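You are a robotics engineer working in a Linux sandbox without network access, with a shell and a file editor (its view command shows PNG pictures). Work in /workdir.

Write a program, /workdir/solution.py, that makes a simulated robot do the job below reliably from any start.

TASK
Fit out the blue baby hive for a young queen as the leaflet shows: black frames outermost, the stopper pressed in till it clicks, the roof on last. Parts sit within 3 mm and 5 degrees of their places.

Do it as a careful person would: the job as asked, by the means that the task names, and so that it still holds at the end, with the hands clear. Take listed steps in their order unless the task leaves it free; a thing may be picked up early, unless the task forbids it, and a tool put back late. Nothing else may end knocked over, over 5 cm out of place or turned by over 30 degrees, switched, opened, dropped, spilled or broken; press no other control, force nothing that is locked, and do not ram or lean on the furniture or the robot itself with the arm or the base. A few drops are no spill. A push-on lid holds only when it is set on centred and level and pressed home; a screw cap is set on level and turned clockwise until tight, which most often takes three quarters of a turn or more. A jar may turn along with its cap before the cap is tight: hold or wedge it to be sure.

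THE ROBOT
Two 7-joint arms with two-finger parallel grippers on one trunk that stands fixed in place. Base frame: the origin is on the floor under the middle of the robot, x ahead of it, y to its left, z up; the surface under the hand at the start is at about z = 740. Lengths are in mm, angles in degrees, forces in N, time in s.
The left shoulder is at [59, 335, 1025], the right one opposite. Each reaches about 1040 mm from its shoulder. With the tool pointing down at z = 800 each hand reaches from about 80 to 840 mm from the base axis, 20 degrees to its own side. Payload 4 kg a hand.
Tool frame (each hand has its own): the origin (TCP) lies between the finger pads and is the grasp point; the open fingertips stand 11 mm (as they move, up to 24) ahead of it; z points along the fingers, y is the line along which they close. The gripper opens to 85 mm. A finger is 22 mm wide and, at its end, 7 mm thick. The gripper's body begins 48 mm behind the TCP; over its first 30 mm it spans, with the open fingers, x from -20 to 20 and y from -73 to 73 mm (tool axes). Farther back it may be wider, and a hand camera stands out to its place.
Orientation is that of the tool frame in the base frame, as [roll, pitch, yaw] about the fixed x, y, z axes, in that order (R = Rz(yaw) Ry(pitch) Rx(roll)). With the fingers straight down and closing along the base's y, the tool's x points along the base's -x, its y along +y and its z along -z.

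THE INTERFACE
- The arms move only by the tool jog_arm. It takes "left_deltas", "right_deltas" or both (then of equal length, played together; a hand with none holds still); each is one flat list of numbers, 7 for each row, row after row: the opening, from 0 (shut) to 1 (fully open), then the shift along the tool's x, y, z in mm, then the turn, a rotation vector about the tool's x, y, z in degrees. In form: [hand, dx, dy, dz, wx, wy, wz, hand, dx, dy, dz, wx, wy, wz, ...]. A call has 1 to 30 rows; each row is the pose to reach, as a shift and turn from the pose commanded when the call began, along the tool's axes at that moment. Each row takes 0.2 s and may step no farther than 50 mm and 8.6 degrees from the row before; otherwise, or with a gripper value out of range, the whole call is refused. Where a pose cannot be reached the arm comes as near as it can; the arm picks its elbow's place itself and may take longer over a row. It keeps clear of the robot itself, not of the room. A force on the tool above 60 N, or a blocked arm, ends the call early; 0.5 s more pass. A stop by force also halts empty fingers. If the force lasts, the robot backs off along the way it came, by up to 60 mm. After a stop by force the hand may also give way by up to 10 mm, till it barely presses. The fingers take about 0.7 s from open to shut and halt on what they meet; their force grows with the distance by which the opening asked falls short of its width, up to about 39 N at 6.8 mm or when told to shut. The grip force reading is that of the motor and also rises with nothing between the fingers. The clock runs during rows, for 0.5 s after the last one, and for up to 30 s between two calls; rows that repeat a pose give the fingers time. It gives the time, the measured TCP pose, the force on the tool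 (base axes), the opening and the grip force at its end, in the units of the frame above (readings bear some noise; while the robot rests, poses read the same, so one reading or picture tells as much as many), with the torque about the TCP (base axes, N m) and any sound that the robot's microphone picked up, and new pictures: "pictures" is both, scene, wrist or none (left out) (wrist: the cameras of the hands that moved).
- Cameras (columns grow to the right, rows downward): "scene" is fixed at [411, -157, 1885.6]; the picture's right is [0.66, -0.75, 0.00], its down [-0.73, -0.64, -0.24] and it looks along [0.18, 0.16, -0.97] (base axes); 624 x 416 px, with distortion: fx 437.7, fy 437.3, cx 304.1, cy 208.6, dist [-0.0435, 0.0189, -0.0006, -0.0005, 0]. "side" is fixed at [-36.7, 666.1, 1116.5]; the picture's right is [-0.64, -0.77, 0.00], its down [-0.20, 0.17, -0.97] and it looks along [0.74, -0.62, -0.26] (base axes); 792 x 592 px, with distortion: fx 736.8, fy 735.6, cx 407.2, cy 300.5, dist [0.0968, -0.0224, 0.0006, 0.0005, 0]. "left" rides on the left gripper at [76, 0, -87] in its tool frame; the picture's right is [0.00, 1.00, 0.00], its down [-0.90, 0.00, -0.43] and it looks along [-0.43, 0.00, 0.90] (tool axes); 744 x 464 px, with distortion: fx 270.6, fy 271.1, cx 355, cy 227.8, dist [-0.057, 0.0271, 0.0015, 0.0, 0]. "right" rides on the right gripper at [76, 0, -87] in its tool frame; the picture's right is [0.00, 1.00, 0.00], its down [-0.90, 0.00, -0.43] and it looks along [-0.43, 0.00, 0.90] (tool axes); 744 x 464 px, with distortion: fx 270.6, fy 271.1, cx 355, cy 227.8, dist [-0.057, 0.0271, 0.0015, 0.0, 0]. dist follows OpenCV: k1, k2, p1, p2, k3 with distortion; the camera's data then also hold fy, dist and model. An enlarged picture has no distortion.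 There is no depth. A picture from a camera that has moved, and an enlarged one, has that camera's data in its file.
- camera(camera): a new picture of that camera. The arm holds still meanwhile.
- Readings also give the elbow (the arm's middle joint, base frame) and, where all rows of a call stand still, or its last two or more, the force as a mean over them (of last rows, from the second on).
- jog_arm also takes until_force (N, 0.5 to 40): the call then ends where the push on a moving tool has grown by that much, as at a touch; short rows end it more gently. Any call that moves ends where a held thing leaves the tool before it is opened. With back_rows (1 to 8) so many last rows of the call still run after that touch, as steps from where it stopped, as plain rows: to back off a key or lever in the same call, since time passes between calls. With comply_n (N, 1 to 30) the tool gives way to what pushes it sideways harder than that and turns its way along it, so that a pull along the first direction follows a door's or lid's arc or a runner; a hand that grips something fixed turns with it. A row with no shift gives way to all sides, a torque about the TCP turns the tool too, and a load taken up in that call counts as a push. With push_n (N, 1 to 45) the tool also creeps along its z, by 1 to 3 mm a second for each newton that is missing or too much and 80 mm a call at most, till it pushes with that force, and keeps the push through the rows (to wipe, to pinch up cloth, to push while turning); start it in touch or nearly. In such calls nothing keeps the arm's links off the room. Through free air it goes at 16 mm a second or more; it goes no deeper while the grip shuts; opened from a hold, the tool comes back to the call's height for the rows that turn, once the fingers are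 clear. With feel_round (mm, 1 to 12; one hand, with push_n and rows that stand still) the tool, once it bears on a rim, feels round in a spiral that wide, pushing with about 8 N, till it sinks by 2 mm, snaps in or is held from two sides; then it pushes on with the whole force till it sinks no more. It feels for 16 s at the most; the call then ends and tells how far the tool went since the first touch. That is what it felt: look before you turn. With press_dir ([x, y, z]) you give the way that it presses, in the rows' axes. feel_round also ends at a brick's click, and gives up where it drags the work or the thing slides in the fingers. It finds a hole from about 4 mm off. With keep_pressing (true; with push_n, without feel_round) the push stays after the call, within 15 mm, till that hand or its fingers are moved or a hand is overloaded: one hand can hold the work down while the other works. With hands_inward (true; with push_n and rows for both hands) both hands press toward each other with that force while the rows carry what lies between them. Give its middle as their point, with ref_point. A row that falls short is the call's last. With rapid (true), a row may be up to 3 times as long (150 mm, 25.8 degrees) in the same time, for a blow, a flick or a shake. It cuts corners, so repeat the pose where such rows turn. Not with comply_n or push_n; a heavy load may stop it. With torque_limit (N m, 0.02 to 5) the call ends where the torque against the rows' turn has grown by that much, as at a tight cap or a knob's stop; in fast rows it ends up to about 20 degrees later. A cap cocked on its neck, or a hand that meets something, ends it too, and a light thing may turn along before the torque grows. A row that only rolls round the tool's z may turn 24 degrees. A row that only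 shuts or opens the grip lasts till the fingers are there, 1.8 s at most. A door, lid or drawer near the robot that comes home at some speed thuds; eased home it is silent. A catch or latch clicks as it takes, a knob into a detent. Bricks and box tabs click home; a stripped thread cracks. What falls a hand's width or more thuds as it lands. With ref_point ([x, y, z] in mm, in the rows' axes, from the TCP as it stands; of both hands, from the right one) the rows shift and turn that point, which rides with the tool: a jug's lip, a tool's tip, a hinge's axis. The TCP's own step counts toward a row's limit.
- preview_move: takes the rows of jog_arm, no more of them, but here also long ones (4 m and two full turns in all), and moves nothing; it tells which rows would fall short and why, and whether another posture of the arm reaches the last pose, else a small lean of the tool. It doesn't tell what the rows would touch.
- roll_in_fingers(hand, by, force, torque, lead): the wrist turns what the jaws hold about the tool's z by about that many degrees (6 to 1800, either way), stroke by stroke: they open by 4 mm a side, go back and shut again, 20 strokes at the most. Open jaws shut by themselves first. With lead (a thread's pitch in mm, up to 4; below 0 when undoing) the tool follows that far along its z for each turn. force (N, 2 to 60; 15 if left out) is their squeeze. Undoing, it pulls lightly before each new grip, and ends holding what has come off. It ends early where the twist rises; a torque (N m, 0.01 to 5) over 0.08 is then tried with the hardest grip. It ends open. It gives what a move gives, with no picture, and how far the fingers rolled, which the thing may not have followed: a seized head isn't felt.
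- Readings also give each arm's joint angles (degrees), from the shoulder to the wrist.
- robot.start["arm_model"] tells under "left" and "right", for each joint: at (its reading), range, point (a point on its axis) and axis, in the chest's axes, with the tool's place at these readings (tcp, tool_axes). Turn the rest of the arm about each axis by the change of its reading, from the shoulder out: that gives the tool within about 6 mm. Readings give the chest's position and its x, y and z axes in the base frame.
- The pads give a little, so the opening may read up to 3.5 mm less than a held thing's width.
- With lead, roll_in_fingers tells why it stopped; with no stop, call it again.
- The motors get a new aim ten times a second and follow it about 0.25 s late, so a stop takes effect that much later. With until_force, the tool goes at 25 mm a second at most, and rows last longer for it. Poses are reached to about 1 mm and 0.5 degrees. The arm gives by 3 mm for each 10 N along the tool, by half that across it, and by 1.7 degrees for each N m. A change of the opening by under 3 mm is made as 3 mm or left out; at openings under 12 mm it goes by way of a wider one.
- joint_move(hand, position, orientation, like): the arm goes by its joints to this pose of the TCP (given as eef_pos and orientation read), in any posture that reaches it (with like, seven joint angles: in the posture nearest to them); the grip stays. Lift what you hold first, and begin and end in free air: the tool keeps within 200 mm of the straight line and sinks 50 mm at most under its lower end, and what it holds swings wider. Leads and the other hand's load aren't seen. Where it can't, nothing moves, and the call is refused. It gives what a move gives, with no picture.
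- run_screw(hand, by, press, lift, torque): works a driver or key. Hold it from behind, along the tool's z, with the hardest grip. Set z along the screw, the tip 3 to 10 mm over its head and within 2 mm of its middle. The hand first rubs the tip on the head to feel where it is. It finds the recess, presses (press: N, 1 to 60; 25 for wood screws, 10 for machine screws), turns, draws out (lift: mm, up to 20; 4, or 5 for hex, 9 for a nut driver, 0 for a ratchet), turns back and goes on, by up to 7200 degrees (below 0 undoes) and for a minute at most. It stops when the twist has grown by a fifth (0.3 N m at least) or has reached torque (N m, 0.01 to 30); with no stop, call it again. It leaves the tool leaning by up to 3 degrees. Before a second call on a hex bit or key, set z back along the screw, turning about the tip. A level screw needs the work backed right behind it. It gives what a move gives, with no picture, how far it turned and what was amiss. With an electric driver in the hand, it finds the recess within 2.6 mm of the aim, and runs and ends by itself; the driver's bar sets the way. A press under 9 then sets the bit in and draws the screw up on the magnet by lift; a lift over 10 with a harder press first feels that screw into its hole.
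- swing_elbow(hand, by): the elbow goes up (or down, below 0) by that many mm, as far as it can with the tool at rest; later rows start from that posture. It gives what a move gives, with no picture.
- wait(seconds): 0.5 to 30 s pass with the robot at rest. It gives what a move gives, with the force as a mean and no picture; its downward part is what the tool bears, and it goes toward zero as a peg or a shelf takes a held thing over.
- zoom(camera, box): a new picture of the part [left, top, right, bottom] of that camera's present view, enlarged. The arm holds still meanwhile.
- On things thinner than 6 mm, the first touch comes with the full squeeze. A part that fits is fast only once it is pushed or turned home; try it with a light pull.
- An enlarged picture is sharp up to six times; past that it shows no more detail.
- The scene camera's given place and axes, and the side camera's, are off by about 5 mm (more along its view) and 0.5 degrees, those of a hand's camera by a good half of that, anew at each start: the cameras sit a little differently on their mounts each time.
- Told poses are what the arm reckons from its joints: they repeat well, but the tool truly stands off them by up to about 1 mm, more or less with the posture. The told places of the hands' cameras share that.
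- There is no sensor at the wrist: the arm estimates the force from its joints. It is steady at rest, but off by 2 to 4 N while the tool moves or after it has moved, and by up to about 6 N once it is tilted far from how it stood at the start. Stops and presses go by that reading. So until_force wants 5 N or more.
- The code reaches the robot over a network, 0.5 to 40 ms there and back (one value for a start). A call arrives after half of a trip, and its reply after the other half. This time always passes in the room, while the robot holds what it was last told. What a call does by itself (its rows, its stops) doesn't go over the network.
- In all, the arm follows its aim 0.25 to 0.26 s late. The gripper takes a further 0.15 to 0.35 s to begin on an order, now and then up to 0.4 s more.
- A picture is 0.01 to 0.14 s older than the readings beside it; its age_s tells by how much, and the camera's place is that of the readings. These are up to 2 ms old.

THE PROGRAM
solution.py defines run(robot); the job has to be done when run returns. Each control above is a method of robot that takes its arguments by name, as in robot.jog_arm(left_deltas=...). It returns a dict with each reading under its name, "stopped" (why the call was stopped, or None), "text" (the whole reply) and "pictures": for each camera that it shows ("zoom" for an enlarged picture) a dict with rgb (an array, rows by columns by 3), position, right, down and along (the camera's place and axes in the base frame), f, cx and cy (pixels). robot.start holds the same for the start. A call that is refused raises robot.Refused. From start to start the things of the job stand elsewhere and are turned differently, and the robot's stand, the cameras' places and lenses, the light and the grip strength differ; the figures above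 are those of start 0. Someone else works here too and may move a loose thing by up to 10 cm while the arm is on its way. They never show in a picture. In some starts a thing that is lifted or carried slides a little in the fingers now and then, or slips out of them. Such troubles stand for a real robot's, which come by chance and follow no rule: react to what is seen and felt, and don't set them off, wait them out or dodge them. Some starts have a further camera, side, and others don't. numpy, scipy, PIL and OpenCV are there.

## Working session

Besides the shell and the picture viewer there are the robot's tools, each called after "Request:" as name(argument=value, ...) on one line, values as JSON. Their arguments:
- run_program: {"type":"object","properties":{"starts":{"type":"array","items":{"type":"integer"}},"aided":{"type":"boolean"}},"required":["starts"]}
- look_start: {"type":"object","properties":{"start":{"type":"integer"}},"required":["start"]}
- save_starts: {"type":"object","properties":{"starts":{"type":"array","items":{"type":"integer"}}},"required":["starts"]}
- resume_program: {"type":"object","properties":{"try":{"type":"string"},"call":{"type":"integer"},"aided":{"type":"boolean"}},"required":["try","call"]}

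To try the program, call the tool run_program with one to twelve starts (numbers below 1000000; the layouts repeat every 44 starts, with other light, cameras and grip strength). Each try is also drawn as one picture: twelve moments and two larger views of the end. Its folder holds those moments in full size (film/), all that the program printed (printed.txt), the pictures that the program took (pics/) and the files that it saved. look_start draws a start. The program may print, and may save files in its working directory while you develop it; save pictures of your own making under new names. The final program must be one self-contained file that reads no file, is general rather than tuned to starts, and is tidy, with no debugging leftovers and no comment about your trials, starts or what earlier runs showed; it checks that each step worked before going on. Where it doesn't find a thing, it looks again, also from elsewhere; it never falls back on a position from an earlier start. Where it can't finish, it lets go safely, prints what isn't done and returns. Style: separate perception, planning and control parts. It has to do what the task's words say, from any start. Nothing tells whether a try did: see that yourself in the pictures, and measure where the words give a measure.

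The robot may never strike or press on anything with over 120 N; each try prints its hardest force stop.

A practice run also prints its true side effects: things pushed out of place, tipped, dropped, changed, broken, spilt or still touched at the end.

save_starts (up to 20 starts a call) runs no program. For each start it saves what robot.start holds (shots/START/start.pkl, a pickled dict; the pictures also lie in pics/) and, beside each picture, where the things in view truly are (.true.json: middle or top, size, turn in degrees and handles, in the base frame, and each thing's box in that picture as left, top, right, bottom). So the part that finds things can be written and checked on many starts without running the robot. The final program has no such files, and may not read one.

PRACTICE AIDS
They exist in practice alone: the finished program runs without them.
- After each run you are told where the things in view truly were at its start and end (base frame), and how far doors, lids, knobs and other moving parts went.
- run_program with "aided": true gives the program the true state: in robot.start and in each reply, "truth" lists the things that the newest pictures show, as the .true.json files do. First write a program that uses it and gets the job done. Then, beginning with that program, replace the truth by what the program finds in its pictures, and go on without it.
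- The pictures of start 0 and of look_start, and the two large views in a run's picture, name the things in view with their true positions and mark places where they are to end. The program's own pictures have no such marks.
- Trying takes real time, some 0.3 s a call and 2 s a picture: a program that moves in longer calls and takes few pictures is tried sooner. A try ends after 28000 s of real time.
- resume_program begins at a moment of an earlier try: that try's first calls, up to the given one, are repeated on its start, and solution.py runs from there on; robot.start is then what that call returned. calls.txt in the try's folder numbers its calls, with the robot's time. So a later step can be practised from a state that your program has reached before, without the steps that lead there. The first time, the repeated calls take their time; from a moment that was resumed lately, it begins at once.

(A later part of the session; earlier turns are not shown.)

```bash
cd /workdir; cat src/d_vision.py
```

```text
# ======================================================================
# Perception
# ======================================================================

# Ranges of log(red / green), log(blue / green) and brightness.
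COLOURS = {
    "blue": ((-1.4, -0.1), (-0.08, 0.8), (15, 255)),
    "green": ((-2.5, -0.25), (-2.0, -0.1), (5, 255)),
    "red": ((0.65, 3.0), (-1.2, 0.4), (30, 255)),
    "orange": ((0.42, 1.1), (-3.0, -0.3), (45, 255)),
    "yellow": ((0.0, 0.4), (-3.0, -0.85), (45, 255)),
    "brown": ((0.3, 1.2), (-1.4, -0.05), (20, 220)),
    "wood": ((0.08, 0.55), (-1.5, -0.25), (45, 255)),
    "cream": ((-0.1, 0.2), (-0.6, 0.04), (60, 255)),
    "white": ((-0.16, 0.18), (-0.28, 0.12), (70, 255)),
    "grey": ((-0.14, 0.16), (-0.16, 0.16), (55, 255)),
    "black": ((-0.45, 0.65), (-0.7, 0.55), (0, 100)),
}
COLOUR_TABLE = (96, 58, 11)

# How far a pose may be off, along and about the thing's x, y and z.
STANDING = (4.0, 4.0, 1.0, 1.5, 1.5, 4.0)
ROUGHLY = (4.0, 4.0, 4.0, 1.0, 1.0, 4.0)
SETTLED = (2.0, 2.0, 2.5, 1.5, 1.5, 2.0)
SEATED = (1.0, 1.0, 0.3, 0.7, 0.7, 1.5)
NUDGED = (1.5, 1.5, 0.5, 0.15, 0.15, 0.7)
SHOVED = (8.0, 8.0, 0.5, 0.15, 0.15, 4.0)
FALLEN = (2.5, 2.5, 2.5, 4.0, 4.0, 4.0)
TABLE_EDGE = (8.0, 0.1, 0.1, 0.01, 0.01, 2.5)
VIEW_SLACK = (0.8, 0.8, 0.8, 0.3, 0.3, 0.3)


def colour_match(rgb, colour):
    """How well pixels fit a named colour, from 0 to 1."""
    logs = np.log(np.asarray(rgb, np.float32) + 8)
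    values = (logs[..., 0] - logs[..., 1], logs[..., 2] - logs[..., 1], rgb.max(-1))
    miss = sum((np.maximum(np.maximum(low - value, value - high), 0) / scale) ** 2
               for value, (low, high), scale in zip(values, COLOURS[colour], (0.07, 0.1, 25)))
    return np.exp(-miss)


def camera_pose(picture):
    axes = np.c_[picture["right"], picture["down"], picture["along"]]
    return pose(nearest_rotation(axes), picture["position"])


class View:
    """An undistorted picture, its camera's pose, and the grippers as they stood."""

    def __init__(self, picture, correction, grippers):
        self.image = picture["rgb"].astype(np.float32)
        self.size = np.array(self.image.shape[1::-1])
        self.told = camera_pose(picture)
        self.pose = self.told @ correction
        self.focal = picture["f"]
        self.principal = np.array([picture["cx"], picture["cy"]])
        self.grippers = grippers

    @property
    def eye(self):
        return self.pose[:3, 3]

    def pixels(self, local):
        return local[..., :2] / np.maximum(local[..., 2:], 1.0) * self.focal + self.principal

    def project(self, points):
        return self.pixels(apply(inv(self.pose), points))

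    def sample(self, pixels):
        return cv2.remap(self.image, pixels.astype(np.float32), None, cv2.INTER_LINEAR,
                         borderMode=cv2.BORDER_REPLICATE)

    def sees(self, points, things):
        """Which points lie in the picture with none of the things before them."""
        local = apply(inv(self.pose), points)
        pixels = self.pixels(local)
        seen = (local[:, 2] > 20) & (pixels > 4).all(1) & (pixels < self.size - 5).all(1)
        for thing in list(things) + self.grippers:
            index, back = np.flatnonzero(seen), inv(thing.pose)
            skin = -1.0 if thing in self.grippers else 0.15
            seen[index] = ~thing.shape.hides(apply(back, points[index]), apply(back, self.eye), skin)
        return seen


class Outline:
    """The edges of one thing that one view should show."""

    def __init__(self, view, thing, others, most=700):
        self.view, self.thing = view, thing
        shape = thing.shape
        rays = unit(apply(inv(thing.pose), view.eye) - shape.edge)
        first, second = (rays * shape.first).sum(1), (rays * shape.second).sum(1)
        border = (first * second < 0) & ~shape.concave
        crease = (np.minimum(first, second) > 0.08) & shape.sharp & ~shape.concave
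        across = abs((rays * shape.tangent).sum(1)) < 0.97
        index = np.flatnonzero((border | crease | shape.concave) & across)
        blockers = [thing] + [other for other in others if other is not thing]
        index = index[view.sees(thing.points(shape.edge[index]), blockers)]
        self.length = len(index) * shape.spacing
        if len(index) > most:
            index = index[np.linspace(0, len(index) - 1, most).astype(int)]
        self.points, self.tangents = shape.edge[index], shape.tangent[index]
        self.outward = unit(shape.first + shape.second)[index]
        self.colours = np.where(border[index], shape.edge_colour[index], "")
        bevel = (shape.first * shape.second).sum(1) > 0.5
        weights = np.where(shape.concave | bevel, 0.25, 0.6)
        self.weights = np.where(border | shape.drawn, 1.0, weights)[index]

    def linearise(self):
        """Projects the points; finds how they move along their normals in the picture."""
        view = self.view
        to_camera = inv(view.pose) @ self.thing.pose
        local = apply(to_camera, self.points)
        self.pixels = view.pixels(local)
        along = unit(view.pixels(apply(to_camera, self.points + 0.1 * self.tangents)) - self.pixels)
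        normals = along[:, ::-1] * (-1, 1)
        outward = view.pixels(apply(to_camera, self.points + 0.1 * self.outward)) - self.pixels
        self.normals = normals * np.where((normals * outward).sum(1) < 0, -1, 1)[:, None]
        depth = local[:, 2:]
        slope = np.c_[self.normals, -(self.normals * local[:, :2]).sum(1, keepdims=True) / depth]
        slope *= view.focal / depth
        own = slope @ to_camera[:3, :3]
        arms = self.points - self.thing.shape.centre
        self.jacobian = np.c_[own, np.radians(np.cross(arms, own))]
        self.scale = view.focal / np.median(depth)

    def scan(self, reach):
        """Strength and exact offset of the picture's edges within reach pixels of each point."""
        offsets = np.arange(-reach - 4, reach + 5.0)
        line = self.pixels[:, None] + offsets[:, None] * self.normals[:, None]
        along = self.normals[:, None, ::-1] * (-1, 1)
        profile = sum(self.view.sample(line + step * along) for step in (-2.4, -1.2, 0, 1.2, 2.4)) / 5
        slope = np.linalg.norm(profile[:, 4:-2] - profile[:, 2:-4], axis=2)
        before, here, after = slope[:, :-2], slope[:, 1:-1], slope[:, 2:]
        contrast = here / (profile[:, 4:-4].mean(2) + 45)
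        strength = np.where((here >= before) & (here > after), contrast ** 2 / (contrast ** 2 + 0.008), 0)
        for colour in set(self.colours) - {""}:
            rows = self.colours == colour
            strength[rows] *= 0.35 + 0.65 * colour_match(profile[rows, 1:-7], colour)
        exact = 0.5 * (before - after) / np.minimum(before - 2 * here + after, -1e-6)
        return strength, offsets[4:-4] + np.clip(exact, -0.5, 0.5)

    def nearest(self, millimetres):
        """Strength and offset of the most likely edge near each point, and the reach used."""
        reach = max(2, round(millimetres * self.scale))
        strength, offsets = self.scan(reach)
        best = (strength * np.exp(-(offsets / reach) ** 2)).argmax(1)
        rows = np.arange(len(best))
        return strength[rows, best], offsets[rows, best], reach


def outlines(views, thing, others, most=700):
    found = [Outline(view, thing, others, most) for view in views]
    return [outline for outline in found if len(outline.points) >= 4]


def nudge(thing, twist):
    """Shifts a thing along its own axes and turns it about its middle."""
    middle = shift(*thing.shape.centre)
    thing.pose = thing.pose @ middle @ from_twist(twist) @ inv(middle)


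def snap(views, thing, others, spread, crowd=1500):
    """Moves a thing, by up to about twice the spread, to where its edges fit best."""
    spread = np.asarray(spread, float)
    parts = outlines(views, thing, others, most=220)
    if not parts:
        return
    scans = []
    for part in parts:
        part.linearise()
        reach = int(np.clip(2.2 * np.linalg.norm(part.jacobian * spread, axis=1).max(), 4, 110))
        scans.append((part.scan(reach)[0].astype(np.float32), reach))
    total = sum(part.weights.sum() for part in parts)
    random = np.random.default_rng(1)
    tries = random.normal(size=(crowd, 6))
    tries[0] = 0
    extent = max(spread[:3].max(), np.radians(spread[3:].max()) * thing.shape.radius * 0.6)
    for share in (0.3, 0.2, 0.13, 0.08, 0.05):
        score = -0.006 * (tries ** 2).sum(1)
        for part, (strength, reach) in zip(parts, scans):
            blur = max(0.8, share * extent * part.scale)
            table = cv2.dilate(strength, np.ones((1, 2 * round(blur * 0.7) + 1), np.uint8))
            table = cv2.GaussianBlur(table, (2 * round(2 * blur) + 1, 1), 0.7 * blur)
            table = np.pad(table, ((0, 0), (1, 1)))
            columns = np.rint((tries * spread) @ part.jacobian.T).astype(int) + reach + 1
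            score += table[np.arange(len(table)), np.clip(columns, 0, 2 * reach + 2)] @ part.weights / total
        best = tries[np.argsort(-score)[:crowd // 30]]
        tries = np.repeat(best, 30, axis=0) + share * random.normal(size=(30 * len(best), 6))
        tries[::30] = best
    nudge(thing, best[0] * spread)


def refine(views, thing, others, spread):
    """Least squares fit of a thing to the edges close to its own."""
    parts = outlines(views, thing, others)
    prior, moved = 1 / np.square(spread), np.zeros(6)
    for millimetres in (1.5, 1.2, 1.0, 0.8, 0.8):
        normal, gradient = np.diag(prior), -prior * moved
        for part in parts:
            part.linearise()
            strength, offsets, reach = part.nearest(millimetres)
            weights = 0.6 * part.weights * strength / (1 + (offsets / max(0.7, reach / 3.5)) ** 2) ** 2
            normal += part.jacobian.T @ (part.jacobian * weights[:, None])
            gradient += part.jacobian.T @ (weights * offsets)
        step = np.linalg.solve(normal, gradient)
        moved += step
        nudge(thing, step)


@dataclass
class Evidence:
    """How well a thing's pose is borne out: by edges, by colour, and by how many mm of edge."""
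    edges: float
    colour: float
    length: float

    @property
    def score(self):
        return self.edges * (0.25 + 0.75 * self.colour) * min(1.0, self.length / 60)

    @property
    def identifies(self):
        """Whether it tells the thing from others of its shape."""
        return self.edges > 0.42 and self.colour > 0.5 and self.length > 30

    @property
    def confirms(self):
        """Whether it is enough for a thing that is known to be there."""
        return self.identifies or self.edges > 0.62 and self.colour > 0.2 and self.length > 60

    @property
    def proves(self):
        """Whether it is enough for a thing that was free to take any pose."""
        return self.confirms and self.edges > 0.55


def face_colours(views, thing, others):
    """The pixels that show a thing's faces, with each face's colour and how squarely it is seen."""
    shape = thing.shape
    points, colours = thing.points(shape.face), shape.face_colour
    for view in views:
        seen = view.sees(points, [thing] + [other for other in others if other is not thing])
        facing = abs((unit(apply(inv(thing.pose), view.eye) - shape.face) * shape.face_normal).sum(1))
        for colour in set(colours[seen]):
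            rows = seen & (colours == colour)
            yield colour, view.sample(view.project(points[rows])[None])[0], facing[rows]


def evidence(views, thing, others):
    parts = outlines(views, thing, others)
    found = total = 0.0
    for part in parts:
        part.linearise()
        strength, offsets, _ = part.nearest(1.0)
        found += part.weights @ (strength * (abs(offsets) < max(1.1, 0.55 * part.scale)))
        total += part.weights.sum()
    matched, area = np.sum([(1e-6, 1e-6)] + [
        (colour_match(rgb, colour) @ facing, facing.sum())
        for colour, rgb, facing in face_colours(views, thing, others) if colour], axis=0)
    return Evidence(found / max(total, 1e-9), matched / area, sum(part.length for part in parts))


def fit(views, thing, others, *spreads):
    """Fits one thing at its present pose and within each spread round it; keeps the best."""
    start, trials = thing.pose, []
    for spread in (None, *spreads):
        thing.pose = start
        if spread is not None:
            snap(views, thing, others, spread)
            snap(views, thing, others, np.minimum(spread, (1.5, 1.5, 1.5, 2, 2, 2)))
        refine(views, thing, others, spreads[0] if spread is None else spread)
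        trials.append((evidence(views, thing, others), thing.pose))
    proof, thing.pose = max(trials, key=lambda trial: trial[0].score)
    return proof


def fit_loosely(views, thing, others):
    """Fits a fallen thing to views from many postures, which disagree by a millimetre or so."""
    fit(views, thing, others, FALLEN)
    proofs = []
    for view in views:
        shifted = thing.at(thing.pose)
        snap([view], shifted, others, VIEW_SLACK, crowd=150)
        refine([view], shifted, others, VIEW_SLACK)
        proofs.append(astuple(evidence([view], shifted, others)))
    edges, colours, lengths = np.transpose(proofs)
    shares = lengths / max(lengths.sum(), 1e-9)
    return Evidence(edges @ shares, colours @ shares, lengths.sum())


def edge_directions(image):
    """Cosine and sine of twice the direction across a picture's edges; zero where it is flat."""
    level = image.mean(2, keepdims=True) + 45
    dx, dy = (cv2.Sobel(image, cv2.CV_32F, *order) / level / 4 for order in ((1, 0), (0, 1)))
    xx, yy, xy = (dx * dx).sum(2), (dy * dy).sum(2), (dx * dy).sum(2)
    return [part / (xx + yy + 0.02) for part in (xx - yy, 2 * xy)]


class PlanView:
    """A view redrawn as seen from straight above, true at one height."""

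    STEP = 2.0

    def __init__(self, view, height, region):
        (x0, x1), (y0, y1) = region
        xs, ys = np.arange(x0, x1, self.STEP), np.arange(y0, y1, self.STEP)
        self.grid = np.stack([*np.meshgrid(xs, ys), np.full((len(ys), len(xs)), height)], -1)
        coarse = self.grid[::4, ::4]
        seen = view.sees(coarse.reshape(-1, 3), []).reshape(coarse.shape[:2]).astype(np.float32)
        self.seen = cv2.resize(seen, (len(xs), len(ys)))
        self.image = view.sample(view.project(self.grid))
        self.edges = [self.seen * part for part in edge_directions(self.image)]

    def correlate(self, image, points, weights):
        cells = np.rint(points[:, :2] / self.STEP).astype(int)
        half = abs(cells).max() + 1
        kernel = np.zeros((2 * half + 1, 2 * half + 1), np.float32)
        np.add.at(kernel, (cells[:, 1] + half, cells[:, 0] + half), weights)
        return cv2.filter2D(image, -1, kernel / len(points), borderType=cv2.BORDER_CONSTANT)


def top_pattern(shape, rest):
    """Edges and face points at the height that shows most of a resting shape from above."""
    eye = apply(inv(rest), UP * 1e4)
    edge, tangent = apply(rest, shape.edge), shape.tangent @ rest[:3, :3].T
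    shown = ~shape.hides(shape.edge, eye, -0.0) | ~shape.hides(apply(inv(rest), edge + UP), eye)
    shown &= shape.sharp & (abs(tangent[:, 2]) < 0.6)
    heights = edge[shown, 2]
    height = max(heights, key=lambda z: (abs(heights - z) < 2).sum() + z / 2)
    shown &= abs(edge[:, 2] - height) < 4
    low, high = edge[shown].min(0), edge[shown].max(0)
    cells = np.random.default_rng(2).uniform(low, high, (1500, 3))
    cells[:, 2] = height - 1
    local = apply(inv(rest), cells)
    inside = (shape.distance(local) < 0) & (shape.distance(apply(inv(rest), cells + 6 * UP)) > 0)
    colours = list(shape.edge_colour[shown])
    return height, edge[shown], tangent[shown], cells[inside], max(set(colours), key=colours.count)


def candidates(view, shape, rest, region, yaw_range, count):
    """Likely poses of a shape that rests as given, shifted and turned within a region."""
    height, edge, tangent, face, colour = top_pattern(shape, rest)
    plan = PlanView(view, height, region)
    coloured = (colour_match(plan.image, colour) * plan.seen).astype(np.float32)
    edges = [cv2.GaussianBlur(part, (0, 0), 0.9) for part in plan.edges]
    span = np.linalg.norm(edge[:, :2], axis=1).max()
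    best, best_yaw = np.zeros(plan.seen.shape), np.zeros(plan.seen.shape)
    for yaw in np.arange(0, yaw_range, min(12.0, np.degrees(4.0 / span))):
        points = apply(turn("z", yaw), edge)
        doubled = 2 * (np.arctan2(tangent[:, 1], tangent[:, 0]) + np.radians(yaw + 90))
        score = (plan.correlate(edges[0], points, np.cos(doubled))
                 + plan.correlate(edges[1], points, np.sin(doubled)))
        score = np.maximum(score + 0.1, 0) * (0.1 + plan.correlate(coloured, apply(turn("z", yaw), face), 1))
        best_yaw[score > best] = yaw
        best = np.maximum(best, score)
    poses = []
    for _ in range(count):
        row, column = np.unravel_index(best.argmax(), best.shape)
        poses.append(upright(*plan.grid[row, column, :2], 0, best_yaw[row, column]) @ rest)
        best[max(row - 4, 0):row + 5, max(column - 4, 0):column + 5] = 0
    return poses


def best_match(views, thing, guesses, others, spread):
    """The pose near one of the guesses that the views bear out best, or None."""
    trials = [thing.at(guess) for guess in guesses]
    others = [other for other in others if other is not thing]
    scored = [(fit(views, trial, others, spread), trial) for trial in trials]
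    for proof, trial in sorted(scored, key=lambda pair: -pair[0].score):
        if proof.identifies and not overlaps(trial, others):
            return trial.pose
    return None


def mount_error(sightings, hive):
    """How a hand camera sits off its told place, from the hive as seen in several views.

    A sighting is the camera's told pose and the hive's pose in that camera. Also sets the hive.
    """
    middle, start = shift(*hive.shape.centre), hive.pose

    def hive_pose(values):
        level = upright(*start[:2, 3], TABLE_Z, yaw_of(start))
        return level @ from_twist(values[6:])

    def residuals(values):
        back = inv(hive_pose(values) @ middle)
        misses = [to_twist(back @ told @ from_twist(values[:6]) @ seen @ middle)
                  / (0.6, 0.6, 0.6, 0.2, 0.2, 0.2) for told, seen in sightings]
        return np.r_[np.ravel(misses), values / (2.5, 2.5, 3.5, 0.3, 0.3, 0.3, 50, 50, 0.7, 0.1, 0.1, 20)]

    values = least_squares(residuals, np.zeros(12), loss="soft_l1").x
    hive.pose = hive_pose(values)
    return from_twist(values[:6])
```

```bash
cd /workdir; cat src/f_scene.py src/g_plan.py
```

```text
class Scene:
    """The things of the job, and which of them rest on which."""

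    def __init__(self):
        self.hive = Thing("hive", HIVE)
        self.board = Thing("comb board", COMB_BOARD)
        self.table = Thing("table", TABLE, shift(z=TABLE_Z))
        self.excluder = Thing("queen excluder", EXCLUDER, symmetry=180)
        self.feeder = Thing("feeder", FEEDER, symmetry=180)
        self.fondants = [Thing("fondant block", FONDANT, symmetry=180, reversible=True)
                         for _ in range(2)]
        self.black_frames = [Thing("black frame", BLACK_FRAME, symmetry=180) for _ in range(2)]
        self.comb_frames = [Thing("comb frame", COMB_FRAME, symmetry=180) for _ in range(3)]
        self.entrance = Thing("entrance slide", ENTRANCE_SLIDE)
        self.vent = Thing("vent slide", VENT_SLIDE)
        self.cover = Thing("inner cover", COVER)
        self.stopper = Thing("stopper", STOPPER, symmetry=1e-3)
        self.roof = Thing("roof", ROOF, symmetry=180)
        self.inner_parts = [*self.black_frames, *self.comb_frames, self.excluder, self.feeder,
                            *self.fondants, self.entrance, self.vent]
        self.top_parts = [self.roof, self.cover, self.stopper]
        self.seats = {}
        self.last_seen = {}
        self.palettes = defaultdict(lambda: defaultdict(list))

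    def known(self):
        things = [self.hive, self.board, *self.inner_parts, *self.top_parts]
        return [thing for thing in things if thing.pose is not None]

    def lose(self, thing):
        """Forgets a thing's pose, but not where to look for it."""
        if thing.pose is not None:
            self.last_seen[thing] = thing.at(thing.pose)
        self.seats.pop(thing, None)
        thing.pose = None

    def skyline(self, held):
        """The height above which a hand meets nothing; a lost part may lie on top of all others."""
        tops = [thing.box()[:, 2].max() for thing in self.known() if thing not in held]
        lost = any(thing.pose is None for thing in self.last_seen if thing is not self.board)
        return max(tops + [TABLE_Z + RIM_Z]) + (100 if lost else 25)

    def learn(self, views, thing):
        """Notes the colours that a thing has in this light."""
        for colour, rgb, _ in face_colours(views, thing, self.known()):
            self.palettes[thing.shape][colour].append(colour_bins(rgb))

    def seat(self, part, base):
        self.seats[part] = base, inv(base.pose) @ part.pose

    def follow(self):
        """Takes the things that rest on others along with them."""
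        for part, (base, relative) in self.seats.items():
            part.pose = base.pose @ relative

    def riders(self, base):
        direct = [part for part, (under, _) in self.seats.items() if under is base]
        return direct + [rider for part in direct for rider in self.riders(part)]

    def in_hive(self, part):
        return (abs(apply(inv(self.hive.pose), part.middle())[:2]) < HIVE.high[:2]).all()

    def holders(self, thing):
        """The poses in which the comb board's holders would keep a thing."""
        if self.board.pose is None:
            return []
        return [self.board.pose @ shift(*place) for place in HOLDERS.get(thing.shape, ())]

    def others(self, thing):
        """All known things but this one and those that rest on it."""
        left_out = [thing] + self.riders(thing)
        return [other for other in self.known() if other not in left_out]

    def search(self, views, thing, region, spread=STANDING):
        """Looks for a thing that stands anywhere in a region; tells whether it was found."""
        others = self.others(thing)
        found = best_match(views, thing, self.holders(thing), others, spread)
        if found is None:
            heights = (0.0,) if thing in (self.hive, self.board) else (BOARD_THICKNESS, 0.0)
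            spots = [spot for view in views for spot in candidates(
                view, thing.shape, shift(z=TABLE_Z + heights[0]), region, max(thing.symmetry, 1), 4)]
            flips = (0, 180) if thing.symmetry == 360 else (0,)
            guesses = [spot @ upright(0, 0, height - heights[0], flip)
                       for spot in spots for height in heights for flip in flips]
            found = best_match(views, thing, guesses, others, spread)
        if found is not None:
            thing.pose = found
            self.follow()
            self.learn(views, thing)
        return found is not None

    def find_table_edge(self, views, spot):
        """Fits the table's front edge near a spot; tells whether it was found."""
        guesses = [shift(spot[0] + offset, spot[1], TABLE_Z) for offset in range(-80, 81, 20)]
        found = best_match(views, self.table, guesses, self.known(), TABLE_EDGE)
        if found is not None:
            self.table.pose = found
        return found is not None

    def landing(self, falling):
        """The pose at which a thing that falls straight down first meets something."""
        while headroom(falling, self.known()) > 3:
            falling = falling.at(shift(z=-3) @ falling.pose)
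        return falling.pose

    def hunt(self, views, part, low, high, hints):
        """Poses in which a part may lie within a box, with their evidence, the best first."""
        others = self.others(part)
        hunt = Hunt(views, part, others, self.palettes[part.shape])

        def rated(guesses):
            for guess in guesses:
                trial = part.at(guess)
                proof = fit_loosely(views, trial, others)
                sunk = np.clip(-1.5 - headroom(trial, others), 0, 8)
                merit = hunt.rate(trial) + 3 * proof.edges + 0.3 * np.log1p(proof.length) - 0.05 * sunk
                trial.pose = resting(trial, others)
                if trial.middle()[0] < FARTHEST_X + 5 and not overlaps(trial, others):
                    yield -merit - 0.03 * trial.pose[2, 2], trial, proof

        ranking = sorted(rated([*hints, *hunt.guesses(low, high, hints)]), key=itemgetter(0))
        if ranking:
            ranking += rated(hunt.look_alikes(ranking[0][1]))
        return [(trial, proof) for _, trial, proof in sorted(ranking, key=itemgetter(0))]

    def confirm(self, views, thing, spread=STANDING):
        """Fits a thing near its known pose; tells whether the last view shows it there."""
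        known = thing.pose
        fit(views, thing, self.known(), spread)
        seen = evidence(views[-1:], thing, self.known()).confirms
        if seen:
            self.learn(views[-1:], thing)
        else:
            thing.pose = known
        self.follow()
        return seen

    def confirm_fallen(self, views, part):
        """Fits a fallen part near its known pose; tells whether the views show it there."""
        trial, others = part.at(part.pose), self.others(part)
        seen = fit_loosely(views, trial, others).proves
        if seen:
            part.pose = resting(trial, others)
        return seen

    def track(self, views, thing, *spreads, least=0.0):
        """Fits a thing near its known pose, which stays if the views don't bear out a new one."""
        trial = thing.at(thing.pose)
        proof = fit(views, trial, [other for other in self.known() if other is not thing], *spreads)
        if not proof.confirms or proof.score < least:
            return False
        thing.pose = trial.pose
        if thing in self.seats:
            self.seat(thing, self.seats[thing][0])
        self.follow()
        return True

    def settle(self, views, part, place, heights):
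        """Fits a part in its place or, if it clearly stands higher, there; tells if it was seen."""
        others, seated = self.others(part), part.at(place)
        proof = fit(views, seated, others, SEATED)
        found = best_match(views, part, [shift(z=height) @ place for height in heights], others, SETTLED)
        rival = 0.0 if found is None else evidence(views, part.at(found), others).edges
        if proof.confirms and proof.edges > rival - 0.07:
            found = seated.pose
        if found is not None:
            part.pose = found
        return found is not None

    def register(self, own, watching):
        """Finds the hive in a watching view and, if they show it well, in the working hand's own.

        The two arms reckon a little differently. Returns what takes the watcher's reckoning
        into the worker's, or None if the hive isn't seen.
        """
        if not self.track([watching], self.hive, NUDGED, SHOVED):
            return None
        watched = self.hive.pose
        if evidence(own, self.hive, self.known()).length > 900:
            self.track(own, self.hive, (1.5, 1.5, 1.5, 0.15, 0.15, 0.3), least=0.45)
        return self.hive.pose @ inv(watched)


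# ======================================================================
# Planning
# ======================================================================

SHORTEST_STRETCH, LONGEST_STRETCH, FULL_STRETCH = 320.0, 715.0, 730.0
FULL_OPENING = 85.3
LIKED_POSTURE = (-45.0, 40.0, -70.0, 110.0, 85.0, 45.0, -75.0)
JOINT_MARGINS = np.array([13.0, 13.0, 13.0, 2.0, 13.0, 13.0, 13.0])
TRUNK_FRONT, TRUNK_TOP = 215.0, 815.0
EASY_LEAN = 65.0
HAND_ROOMS = (5.0, 3.0)
OVERHANG_DEPTH = 20.0
NO_PICK = 1000.0


def tool_turn(heading, tilt):
    """A tool with its camera on top, the fingers leaning towards the heading by the tilt."""
    return turn("z", heading) @ turn("y", -tilt) @ turn("x", 180)


class Chain:
    """The kinematics of one arm."""

    def __init__(self, model, chest):
        self.rest, self.limits = np.array(model["at"]), np.array(model["range"])
        self.points = apply(chest, model["point"])
        self.axes = unit(np.array(model["axis"])) @ chest[:3, :3].T
        self.tool = chest @ pose(nearest_rotation(np.transpose(model["tool_axes"])), model["tcp"])
        self.shoulder, self.wrist = self.points[1], apply(inv(self.tool), self.points[5])

    def stretch(self, tool):
        """Distance from shoulder to wrist at a pose of the tool."""
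        return np.linalg.norm(apply(tool, self.wrist) - self.shoulder)

    def drawn_in(self, tool):
        """A pose moved level towards the shoulder, as far as it lies out of reach."""
        x, y, z = apply(tool, self.wrist) - self.shoulder
        excess = max(0.0, np.hypot(x, y) - np.sqrt(max(FULL_STRETCH ** 2 - z ** 2, 1.0)))
        return shift(*(-excess * unit(np.array([x, y])))) @ tool

    def forward(self, angles):
        turns = Rotation.from_rotvec(self.axes * (angles - self.rest)[:, None], degrees=True)
        link, points, axes = np.eye(4), [], []
        for rotation, point, axis in zip(turns.as_matrix(), self.points, self.axes):
            points.append(apply(link, point))
            axes.append(link[:3, :3] @ axis)
            link = link @ pose(rotation, point - rotation @ point)
        return link @ self.tool, np.array(points), np.array(axes)

    def solve(self, target):
        """Joint angles for a pose of the tool, near the liked ones and clear of their limits."""
        angles = np.array(LIKED_POSTURE)
        for count in range(80):
            tool, points, axes = self.forward(angles)
            error = np.r_[(target[:3, 3] - tool[:3, 3]) / 300,
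                          Rotation.from_matrix(target[:3, :3] @ tool[:3, :3].T).as_rotvec()]
            jacobian = np.r_[np.cross(axes, tool[:3, 3] - points).T / 300, axes.T]
            inverse = jacobian.T @ np.linalg.inv(jacobian @ jacobian.T + 1e-3 * np.eye(6))
            step = np.degrees(inverse @ error)
            if count < 60:
                step += 0.3 * (np.eye(7) - inverse @ jacobian) @ (LIKED_POSTURE - angles)
            step *= min(1.0, 15 / max(abs(step).max(), 1e-9))
            angles = np.clip(angles + step, self.limits[:, 0] + JOINT_MARGINS, self.limits[:, 1] - JOINT_MARGINS)
        return angles

    def reaches(self, target):
        x, _, z = apply(target, self.wrist)
        return (x > TRUNK_FRONT or z > TRUNK_TOP) and max(gap(self.forward(self.solve(target))[0], target)) < 2


@dataclass(frozen=True, eq=False)
class Grip:
    """A way to hold a part: the tool's pose in it, its width there, and how poor the hold is.

    A soft part must not be squeezed.
    """
    tool: np.ndarray
    width: float
    cost: float = 0.0
    soft: bool = False

    @property
    def approach_opening(self):
        return min(self.width + 14, FULL_OPENING)

    @property
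    def release_opening(self):
        return max(self.width + 5, 13)

    @property
    def closings(self):
        """The openings to ask for, one after another, till the jaws hold."""
        return self.width - np.arange(0.9, 4.5, 0.3) if self.soft else [0.0]

    def centred(self, hold):
        """A part's pose in the tool, squared up and centred as the jaws do it."""
        pinch = apply(self.tool, (0, 0, finger_reach(self.width) - 5))
        level = Rotation.from_rotvec(np.cross(hold[:3, :3] @ self.tool[:3, 1], (0, 1, 0))).as_matrix()
        rotation = level @ hold[:3, :3]
        return pose(rotation, apply(hold, pinch) * (1, 0, 1) - rotation @ pinch)

    def play(self, slide, swing):
        """The spread of a held part that may slide between the pads and swing about their line."""
        across = abs(self.tool[:3, 1])
        return np.r_[0.8 * across + slide * (1 - across), swing * across + 0.8 * (1 - across)]

    def twinned(self, twin):
        return replace(self, tool=twin @ self.tool)


def top_grips(corner, width, tilts=(40, 35, 45, 30, 50), heading=90.0, soft=False):
    """Grips from above with the pads' lowest corner at a point, the best tilt first."""
    from_corner = shift(11, 0, -finger_reach(width))
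    return [Grip(shift(*corner) @ tool_turn(heading, tilt) @ from_corner, width, 0.5 * rank, soft)
            for rank, tilt in enumerate(tilts)]


def face_grips(shape, axis, low, high, soft):
    """Grips, from all sides, on the two faces of a shape that lie at these places along an axis."""
    across, plane, width = np.eye(3)[axis], np.delete(np.eye(3), axis, axis=0), high - low
    ranges = [np.arange(first + 0.5, last, 1.5) for first, last in zip(plane @ shape.low, plane @ shape.high)]
    cells = np.array(list(product(*ranges))) @ plane

    def filled(*levels):
        return np.array([shape.distance(cells + level * across) < 0 for level in levels])

    blocked = filled(*(level for out in (0.6, 4, 8, 12) for level in (low - out, high + out))).any(0)
    faces, blocked = cells[filled(low + 0.3, high - 0.3).all(0) & ~blocked], cells[blocked]
    middle = (low + high) / 2 * across
    for angle in np.radians(np.arange(0, 360, 15) if len(faces) else []):
        ahead = (np.cos(angle), np.sin(angle)) @ plane
        rotation = np.c_[np.cross(across, ahead), across, ahead]
        (xs, _, zs), (blocked_xs, _, blocked_zs) = (faces @ rotation).T, (blocked @ rotation).T
        best = {}
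        for x, depth in product(np.arange(xs.min() - 7, xs.max() + 7, 1.0), (10, 20)):
            under = abs(xs - x) < 11
            tip = min(zs[under].min(initial=1e3) + depth,
                      blocked_zs[abs(blocked_xs - x) < 12.8].min(initial=1e3) - 2)
            under &= zs < tip
            if under.sum() < 16:
                continue
            lever = np.linalg.norm(faces[under].mean(0) + middle - shape.centre)
            cost = 600 / under.sum() + 0.1 * lever + 0.8 * abs(xs[under].mean() - x)
            key = round(x / 12), depth
            best[key] = min(best.get(key, (np.inf,)), (cost, x, tip))
        for (cost, x, tip), roll in product(set(best.values()), (0, 180)):
            tool = pose(rotation, middle) @ shift(x, 0, tip - finger_reach(width)) @ turn("z", roll)
            yield Grip(tool, width, cost, soft)


@lru_cache(maxsize=None)
def any_grips(shape, soft):
    """Grips on all pairs of opposite faces that fit between the jaws, the best first."""
    bodies = [solid.corners for solid in shape.solids] + [shape.corners]
    spans = {(axis, corners[:, axis].min(), corners[:, axis].max())
             for corners in bodies for axis in range(3) if np.ptp(corners[:, axis]) <= 72}
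    grips = [grip for span in sorted(spans) for grip in face_grips(shape, *span, soft)]
    return sorted(grips, key=lambda grip: grip.cost)


@dataclass(eq=False)
class Step:
    """One line of the leaflet, with the grips that can set the part in its place.

    Gates are offsets from the place at which the part is aligned on its way there.
    """
    part: Thing
    grips: list
    base: Thing
    place: np.ndarray
    gates: tuple

    def target(self, offset=(0.0, 0.0, 0.0)):
        return self.base.pose @ shift(*offset) @ self.place

    def within(self, tolerance):
        """Whether the part's middle is within so many mm and degrees of its place."""
        middle = shift(*self.part.shape.centre)
        return any(np.less(gap(self.target() @ middle, self.part.pose @ twin @ middle), tolerance).all()
                   for twin in self.part.twins())


def leaflet(scene):
    """The steps of the job, in their order."""
    def over(*heights):
        return tuple((0.0, 0.0, height) for height in heights)

    hive, black = scene.hive, scene.black_frames
    steps = [Step(scene.excluder, top_grips((0, 0, 80), 4), hive, shift(74.2, 0, 10), over(130, 111)),
             Step(scene.feeder, top_grips((-4, 0, 84), 6, (40, 45, 35, 50), 0), hive,
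                  shift(99.5, 0, 10), ((-3, 0, 130), (-3, 0, 111), (-0.5, 0, 56)))]
    steps += [Step(fondant, top_grips((0, 0, 60), 21, soft=True), scene.feeder, shift(0, 22 * side, 3),
                   ((-1, 3 * side, 127), (0, side, 73)))
              for fondant, side in zip(scene.fondants, (1, -1))]
    steps += [Step(frame, top_grips((0, 0, 74), 18), hive, shift(x, 0, 21.8), over(118, 24))
              for frame, x in zip([black[0], *scene.comb_frames, black[1]], NOTCH_X)]
    steps += [Step(slide, top_grips((0, -23, 37), 12, (40, 35, 45, 30, 50, 60)), hive,
                   shift(x, -65.4, 12), ((0, -12, 128), (0, -4, 41), (0, 0, 34)))
              for slide, x in zip((scene.entrance, scene.vent), both(GUIDE_X))]
    return steps + [
        Step(scene.cover, top_grips((0, 0, 7.5), 16, (35, 30, 40, 25, 45)), hive,
             shift(z=106.8), over(34, 14)),
        Step(scene.stopper, top_grips((0, 0, 8), 32, (30, 25, 35, 40, 45)), scene.cover,
             upright(FEED_HOLE_X, 0, 0.6, 35), over(34, 12)),
        Step(scene.roof, top_grips((0, 0, 41.5), 18, (10, 20, 30, 40, 50, 60), 180), hive,
             shift(z=103), over(37, 18))]


def gripper_at(tool, opening):
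    return Thing("gripper", gripper_shape(round(opening)), tool)


def raised(chain, tool, carried, height):
    """The pose over a tool's at which the things that move with it are above a height."""
    return chain.drawn_in(shift(z=max(0.0, height - min(map(lowest, carried)))) @ tool)


def release_height(tool, openings, obstacles, margin=1.2):
    """By how much a tool has to stay above a pose for its fingers to clear the obstacles."""
    for height in np.arange(0.0, 70.0):
        grippers = [gripper_at(shift(z=height) @ tool, opening) for opening in openings]
        if all(clearance(gripper, obstacles) >= margin for gripper in grippers):
            return height
    return 70.0


def strain(chain, tools, spare=0.0):
    """By how many mm the worst of some poses lies outside an arm's easy reach."""
    stretches = [chain.stretch(tool) for tool in tools]
    return max(0.0, spare + max(max(stretches) - LONGEST_STRETCH, SHORTEST_STRETCH - min(stretches)))


def easiest_grip(chain, grips, poses, obstacles):
    """The first grip that is clear at the first of a part's poses and reaches them all."""
    def cost(grip):
        tools = [part_pose @ grip.tool for part_pose in poses]
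        room = clearance(gripper_at(tools[0], grip.approach_opening), obstacles)
        return strain(chain, tools) + 20 * max(0.0, 2.0 - room)

    return min(grips, key=cost)


def wall_grip(scene, chain, side, goal):
    """A grip by which an arm can slide the hive by the end wall on its side; None if there is no room."""
    hive = scene.hive
    obstacles = [thing for thing in scene.known() if thing is not hive]
    grips = top_grips((-121.0 * side, 0, 98), 10) + top_grips((-121.0 * side, 0, 108.5), 10, (15, 25, 35, 45))
    grip = easiest_grip(chain, grips, [hive.pose, goal], obstacles)
    return grip if clearance(gripper_at(hive.pose @ grip.tool, grip.approach_opening), obstacles) > 0 else None


def near_origin(hive, origin):
    return bool(gap(hive.pose, origin)[0] < 45)


def plan_hive_pose(scene, steps, chains, origin):
    """The pose nearest to the hive's present one at which the arms reach all places.

    It stays near the hive's origin, clear of the other things and no farther back than it was.
    """
    hive, demands = scene.hive, []
    places = {step.part: step.place for step in leaflet(scene)}
    for step, chain in zip(steps, chains):
        place = places.get(step.base, np.eye(4)) @ shift(*step.gates[0]) @ step.place
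        tools = [grip.tool for grip in step.grips]
        demands.append((chain, np.array([apply(place @ tool, chain.wrist) for tool in tools]),
                        np.array([chain.stretch(step.part.pose @ tool) for tool in tools])))

    def cost(trial):
        needs = [np.maximum(np.linalg.norm(apply(trial, wrists) - chain.shoulder, axis=1), picks).min()
                 for chain, wrists, picks in demands]
        distance, angle = gap(hive.pose, trial)
        return sum(max(0.0, need - LONGEST_STRETCH) for need in needs) + 0.03 * distance + 0.08 * angle

    fixed = [other for other in scene.others(hive) if clearance(hive, [other]) > -3]
    grasps = [gripper_at(step.part.pose @ step.grips[0].tool, step.grips[0].approach_opening)
              for step in steps]
    spaces = [(things, min(room, clearance(hive, things))) for things, room in ((fixed, 15), (grasps, 8))]
    back = max(hive.at(origin).box()[:, 0].max(), hive.box()[:, 0].max()) + 3
    offsets = [(x, y) for x, y in product(range(-40, 41, 8), repeat=2) if np.hypot(x, y) <= 40]
    trials = [shift(x, y) @ origin @ turn("z", yaw) for x, y in offsets for yaw in range(-21, 22, 3)]
    for trial in sorted([hive.pose] * near_origin(hive, origin) + trials, key=cost):
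        moved = hive.at(trial)
        if moved.box()[:, 0].max() <= back and all(clearance(moved, things) >= room - 0.5
                                                   for things, room in spaces):
            return trial
    return hive.pose if near_origin(hive, origin) else origin


def hive_moves(scene):
    """Poses, aside or nearer to the robot, to which the hive can be slid for a while."""
    hive, others = scene.hive, scene.others(scene.hive)
    room = min(clearance(hive, others) - 1, 8)

    def clear(ahead, aside):
        halfway, moved = (hive.at(shift(share * ahead, share * aside) @ hive.pose) for share in (0.5, 1))
        on_table = apply(inv(scene.table.pose), moved.box())[:, 0].min() > 0
        return on_table and min(clearance(halfway, others), clearance(moved, others)) > room

    for aside in (0, -30, 30):
        aheads = [ahead for ahead in range(0, -111, -10) if np.hypot(ahead, aside) > 25 and clear(ahead, aside)]
        for ahead in sorted({*aheads[::5], *aheads[-1:]}):
            yield shift(ahead, aside) @ hive.pose
```

```bash
cd /workdir; sed -n 1,300p src/j_job.py
```

```text
# ======================================================================
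# The job
# ======================================================================

TOUCH, FIRM_TOUCH = 6.0, 9.0
ATTEMPTS = 5
TOLERANCE, NEARLY = (3.0, 5.0), (8.0, 12.0)
DITHER = ((0, 0), (0, 0.7), (0, -0.7), (0.8, 0), (-0.8, 0), (0, 1.4), (0, -1.4), (1.5, 0), (-1.5, 0))
DRAG_FORCE = 8.0
PRESSES = (20, 30, 40, 45)
SEARCH_PLACES = ((0, 0, 0), (0, 0, 35), (0, 130, 0), (0, -130, 0), (110, 0, 0), (-110, 0, 0))


def around(point, reach):
    return (point[0] - reach, point[0] + reach), (point[1] - reach, point[1] + reach)


def cube(middle, half):
    return middle + np.array(list(product(both(half), repeat=3)))


class Job:
    def __init__(self, robot):
        readings = dict(robot.start)
        self.robot = robot
        self.left, self.right = (Arm(robot, readings, hand, self.skyline) for hand in ("left", "right"))
        self.left.partner, self.right.partner = self.right, self.left
        self.worker = self.left
        self.scene = Scene()
        self.steps = leaflet(self.scene)
        self.done = []
        self.hive_origin = None
        self.taken_from = None
        self.strays = set()

    def skyline(self):
        return self.scene.skyline([self.left.load, self.right.load])

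    def usual_arm(self, part):
        return self.right if part in self.scene.top_parts else self.left

    def put_to_work(self, chain):
        """Makes the arm with this chain the worker."""
        if self.worker.chain is not chain:
            self.park(self.worker)
            self.worker = self.worker.partner
        return self.worker

    def open_steps(self):
        return [step for step in self.steps if step not in self.done]

    # ---------------------------------------------------------------- finding things

    def park(self, arm):
        if gap(arm.aim, arm.home)[0] > 5:
            arm.travel(arm.home)

    def overview(self, arm, spot, turned_by=0.0):
        """Two views of the table round a spot, from places side by side."""
        spot = np.r_[spot[:2], TABLE_Z + 40]
        middle = arm.viewpoint(spot, 350, arm.bearing(spot) / 2 + turned_by, 10)
        corners = spot + np.array(list(product(both(170), both(200), (-40, 60))))
        views = []
        for aside in both(70 * arm.side):
            arm.travel(middle @ shift(y=aside))
            views.append(arm.look(corners))
        return views

    def views_round(self, arm, spot, half):
        """Views of a cube round a spot from the left, from above, from the right and from the front."""
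        views = []
        for turned_by, elevation in ((-55, 35), (0, 0), (55, 35), (0, 40)):
            distance = (self.skyline() + 130 - spot[2]) / np.cos(np.radians(elevation))
            arm.travel(arm.viewpoint(spot, max(distance, 200), arm.bearing(spot) + turned_by, elevation))
            views.append(arm.look(cube(spot, half)))
        return views

    def find(self, arm, things, spot, spread=STANDING, places=SEARCH_PLACES):
        """Searches for upright things round a spot, then from elsewhere; returns those not found."""
        missing = list(things)
        for x, y, turned_by in places:
            if missing:
                middle = np.add(spot[:2], (x, y))
                views = self.overview(arm, middle, arm.side * turned_by)
                missing = [thing for thing in missing
                           if not self.scene.search(views, thing, around(middle, 220), spread)]
        return missing

    def find_hive(self, arm, spot, spread=STANDING):
        if self.find(arm, [self.scene.hive], spot, spread):
            raise Trouble("the hive was not found")

    def locate(self, part):
        """Finds a lost part however it lies: round where it was last seen, then farther off."""
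        scene = self.scene
        self.strays.add(part)
        for x, y, _ in SEARCH_PLACES if scene.palettes[part.shape] else ():
            last = scene.last_seen[part]
            spot = np.r_[last.middle()[:2] + (x, y), TABLE_Z + 50]
            arm = self.usual_arm(part)
            arm = arm.partner if (spot[1] - scene.hive.middle()[1]) * arm.side < -90 else arm
            self.put_to_work(arm.chain)
            self.park(arm.partner)
            arm.set_opening(FULL_OPENING)
            views = self.views_round(arm, spot, 150)
            for base in (scene.hive, scene.board):
                if base.pose is not None:
                    scene.track(views, base, NUDGED, SHOVED)
            places = [step.target() for step in self.steps if step.part is part and step.base.pose is not None]
            low, high = spot + [(-200, -200, -50), (200, 200, 150)]
            likely = scene.hunt(views, part, low, high, [scene.landing(last), *places])
            if not likely or likely[0][1].edges < 0.4:
                continue
            middle, half = likely[0][0].middle(), part.shape.radius
            views = self.views_round(arm, middle, half)
            likely = scene.hunt(views, part, middle - half, middle + half,
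                                [trial.pose for trial, _ in likely[:3]] + places)
            if likely and likely[0][1].proves:
                part.pose = likely[0][0].pose
                return
        raise Trouble(f"the {part.name} was not found")

    def find_table_edge(self, y):
        """Measures the table's front edge beside a place."""
        arm = self.put_to_work((self.left if y > -100 else self.right).chain)
        front = min(thing.box()[:, 0].min() for thing in self.scene.known())
        self.park(arm.partner)
        arm.set_opening(FULL_OPENING)
        for aside in (0, 100, -100):
            spot = front, y + aside
            if self.scene.find_table_edge(self.overview(arm, spot), spot):
                return
        raise Trouble("the table's edge was not found")

    def calibrate(self, arm):
        """Finds how the hand's camera sits on its mount, from several views of the hive."""
        hive = self.scene.hive
        for _ in range(ATTEMPTS):
            sightings = []
            for heading, elevation, distance in ((-55, 40, 300), (-20, 12, 230), (15, 45, 280), (-10, 25, 340)):
                arm.travel(arm.viewpoint(hive.points((0, 0, 90)), distance, arm.side * heading, elevation))
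                view = arm.look(hive.box(8))
                if not self.scene.confirm([view], hive, ROUGHLY):
                    self.find_hive(arm, hive.middle(), ROUGHLY)
                    break
                sightings.append((view.told, inv(view.pose) @ hive.pose))
            else:
                arm.mount = mount_error(sightings, hive)
                return
        raise Trouble("the hive could not be measured")

    def take_stock(self, arm, spot, places=SEARCH_PLACES):
        """Finds all the parts that this hand has yet to fit."""
        scene = self.scene
        loose = [step.part for step in self.open_steps() if self.usual_arm(step.part) is arm]
        parts = [part for part in scene.inner_parts + scene.top_parts if part in loose]
        things = [scene.board] * (arm is self.left) + parts
        for thing in things:
            scene.lose(thing)
        for thing in self.find(arm, things, spot, places=places):
            if thing in parts:
                self.locate(thing)
        for part in parts:
            if part.symmetry < 360:
                part.face(yaw_of(scene.hive.pose))
        fondants = [fondant for fondant in scene.fondants if fondant in parts]
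        nearest_first = sorted((fondant.pose for fondant in fondants), key=lambda found: found[0, 3])
        for fondant, found in zip(fondants, nearest_first):
            fondant.pose = found

    def survey(self):
        hive = self.scene.hive
        for arm in (self.left, self.right):
            arm.set_opening(FULL_OPENING)
            arm.swing(arm.home)
        self.find_hive(self.right, (700, 0), ROUGHLY)
        self.calibrate(self.right)
        self.take_stock(self.right, (680, hive.middle()[1] - 350))
        self.park(self.right)
        self.calibrate(self.left)
        self.take_stock(self.left, (670, hive.middle()[1] + 320))
        self.hive_origin = hive.pose

    def sight(self, arm, thing, tool):
        """Measures a thing from round a grasp, a fallen one from all sides; tells if it is still there."""
        arm.set_opening(FULL_OPENING)
        if lean_of(thing.pose) < 8 and (thing.pose @ tool)[2, 0] > 0:
            views = []
            for aside in (80.0 * arm.side, 0.0):
                arm.travel(arm.raised(shift(z=40) @ thing.pose @ tool) @ shift(y=aside))
                views.append(arm.look(thing.box(20)))
                if not self.scene.confirm(views, thing):
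                    break
            else:
                return True
        return thing in self.strays and self.scene.confirm_fallen(
            self.views_round(arm, thing.middle(), thing.shape.radius), thing)

    # ---------------------------------------------------------------- keeping the hive within reach

    def find_hive_again(self, arm):
        hive = self.scene.hive
        self.park(arm.partner)
        self.find_hive(arm, hive.middle())
        self.hive_origin = hive.pose

    def slide_hive(self, plan):
        """Slides the open hive by its end walls till it stands about as planned; tells if it moved."""
        scene, hive, start = self.scene, self.scene.hive, self.scene.hive.pose
        for _ in range(0 if scene.cover in scene.seats else ATTEMPTS):
            goal = plan()
            grips = {arm: wall_grip(scene, arm.chain, arm.side, goal) for arm in (self.left, self.right)}
            travels = {arm: gap(goal @ grip.tool, hive.pose @ grip.tool)[0]
                       for arm, grip in grips.items() if grip and not arm.load}
            arm = max(travels, key=travels.get, default=None)
            if travels.get(arm, 0) < (12 if near_origin(hive, self.hive_origin) else 6):
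                break
            self.park(arm.partner)
            grip, tool = grips[arm], grips[arm].tool
            if not self.sight(arm, hive, tool):
                self.find_hive_again(arm)
                continue
            arm.set_opening(grip.approach_opening)
            if arm.move(hive.pose @ tool, touch=TOUCH):
                arm.set_opening(0)
                if arm.spans(grip.width):
                    arm.move(goal @ tool, step=8)
                    hive.pose = arm.pose @ inv(tool)
                arm.set_opening(grip.approach_opening)
            arm.rise()
            arm.set_opening(FULL_OPENING)
            if not scene.confirm([arm.look()], hive, SHOVED):
                self.find_hive(arm, hive.middle())
        return gap(start, hive.pose)[0] > 10

    def draw_hive_near(self):
        """Brings the hive to where, close to its origin, all places are within easiest reach."""
        steps = self.open_steps()
        chains = [self.usual_arm(step.part).chain for step in steps]
        self.slide_hive(lambda: plan_hive_pose(self.scene, steps, chains, self.hive_origin))

    def look_together(self, arm, own, points):
        """Adds the idle hand's view to a hand's own views and measures the hive in them."""
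        watcher = arm.partner
        watching = watcher.look(points)
        watching.pose = watcher.bias @ watching.pose
        change = self.scene.register(own, watching)
        if change is None:
            raise HiveMoved("the hive is not where it was")
        watcher.bias, watching.pose = change @ watcher.bias, change @ watching.pose
        return own + [watching]

    def post(self, arm):
        """Brings the idle hand to where it sees the hive from the side."""
        hive, watcher = self.scene.hive, arm.partner
        heading = yaw_of(hive.pose) + 90 - watcher.side * 63
        target = watcher.viewpoint(hive.points((-20 * watcher.side, 0, 120)), 360, heading, 58)
        distance, angle = gap(watcher.aim, target)
        if distance > 25 or angle > 8:
            watcher.set_opening(FULL_OPENING)
            watcher.travel(target)
            arm.travel(arm.viewpoint(hive.points((0, 0, RIM_Z)), 220, yaw_of(hive.pose) + 90, 15))
            self.look_together(arm, [arm.look(hive.box(10))], hive.box(25))

    def at_hive(self, step, action=None):
        """Posts the idle hand and does an action at the hive; starts anew if the hive has been moved."""
        arm = self.worker
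        for _ in range(ATTEMPTS):
            try:
                self.post(arm)
                return action and action(step)
            except HiveMoved:
                arm.rise()
                self.find_hive_again(arm.partner)
                self.draw_hive_near()
        raise Trouble("the hive could not be kept in sight")

    # ---------------------------------------------------------------- picking up

    def pick(self, fetching):
        """Takes up a part with the hand and by the grip that suit the way it lies; tells if it did.

        A part that has fallen into its place stays there if no hand can get at it.
        """
        part, misses = fetching.part, 0
        for _ in range(2 * ATTEMPTS):
            pick = fetching.pick(Surroundings.within(self.scene, part))
            if pick is None and fetching.step.within(NEARLY):
                return False
            if part in self.strays and (pick is None or misses > 1):
                if not self.work_loose(fetching) and pick is None:
                    raise Trouble(f"the {part.name} lies out of the hands' reach")
                misses = 0
            elif pick and self.sight(self.put_to_work(pick.chain), part, pick.tool(np.eye(4))):
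                fetching.failed.append(pick.tool(part.pose))
                if self.take_up(self.worker, part, pick):
                    return True
                misses += 1
```

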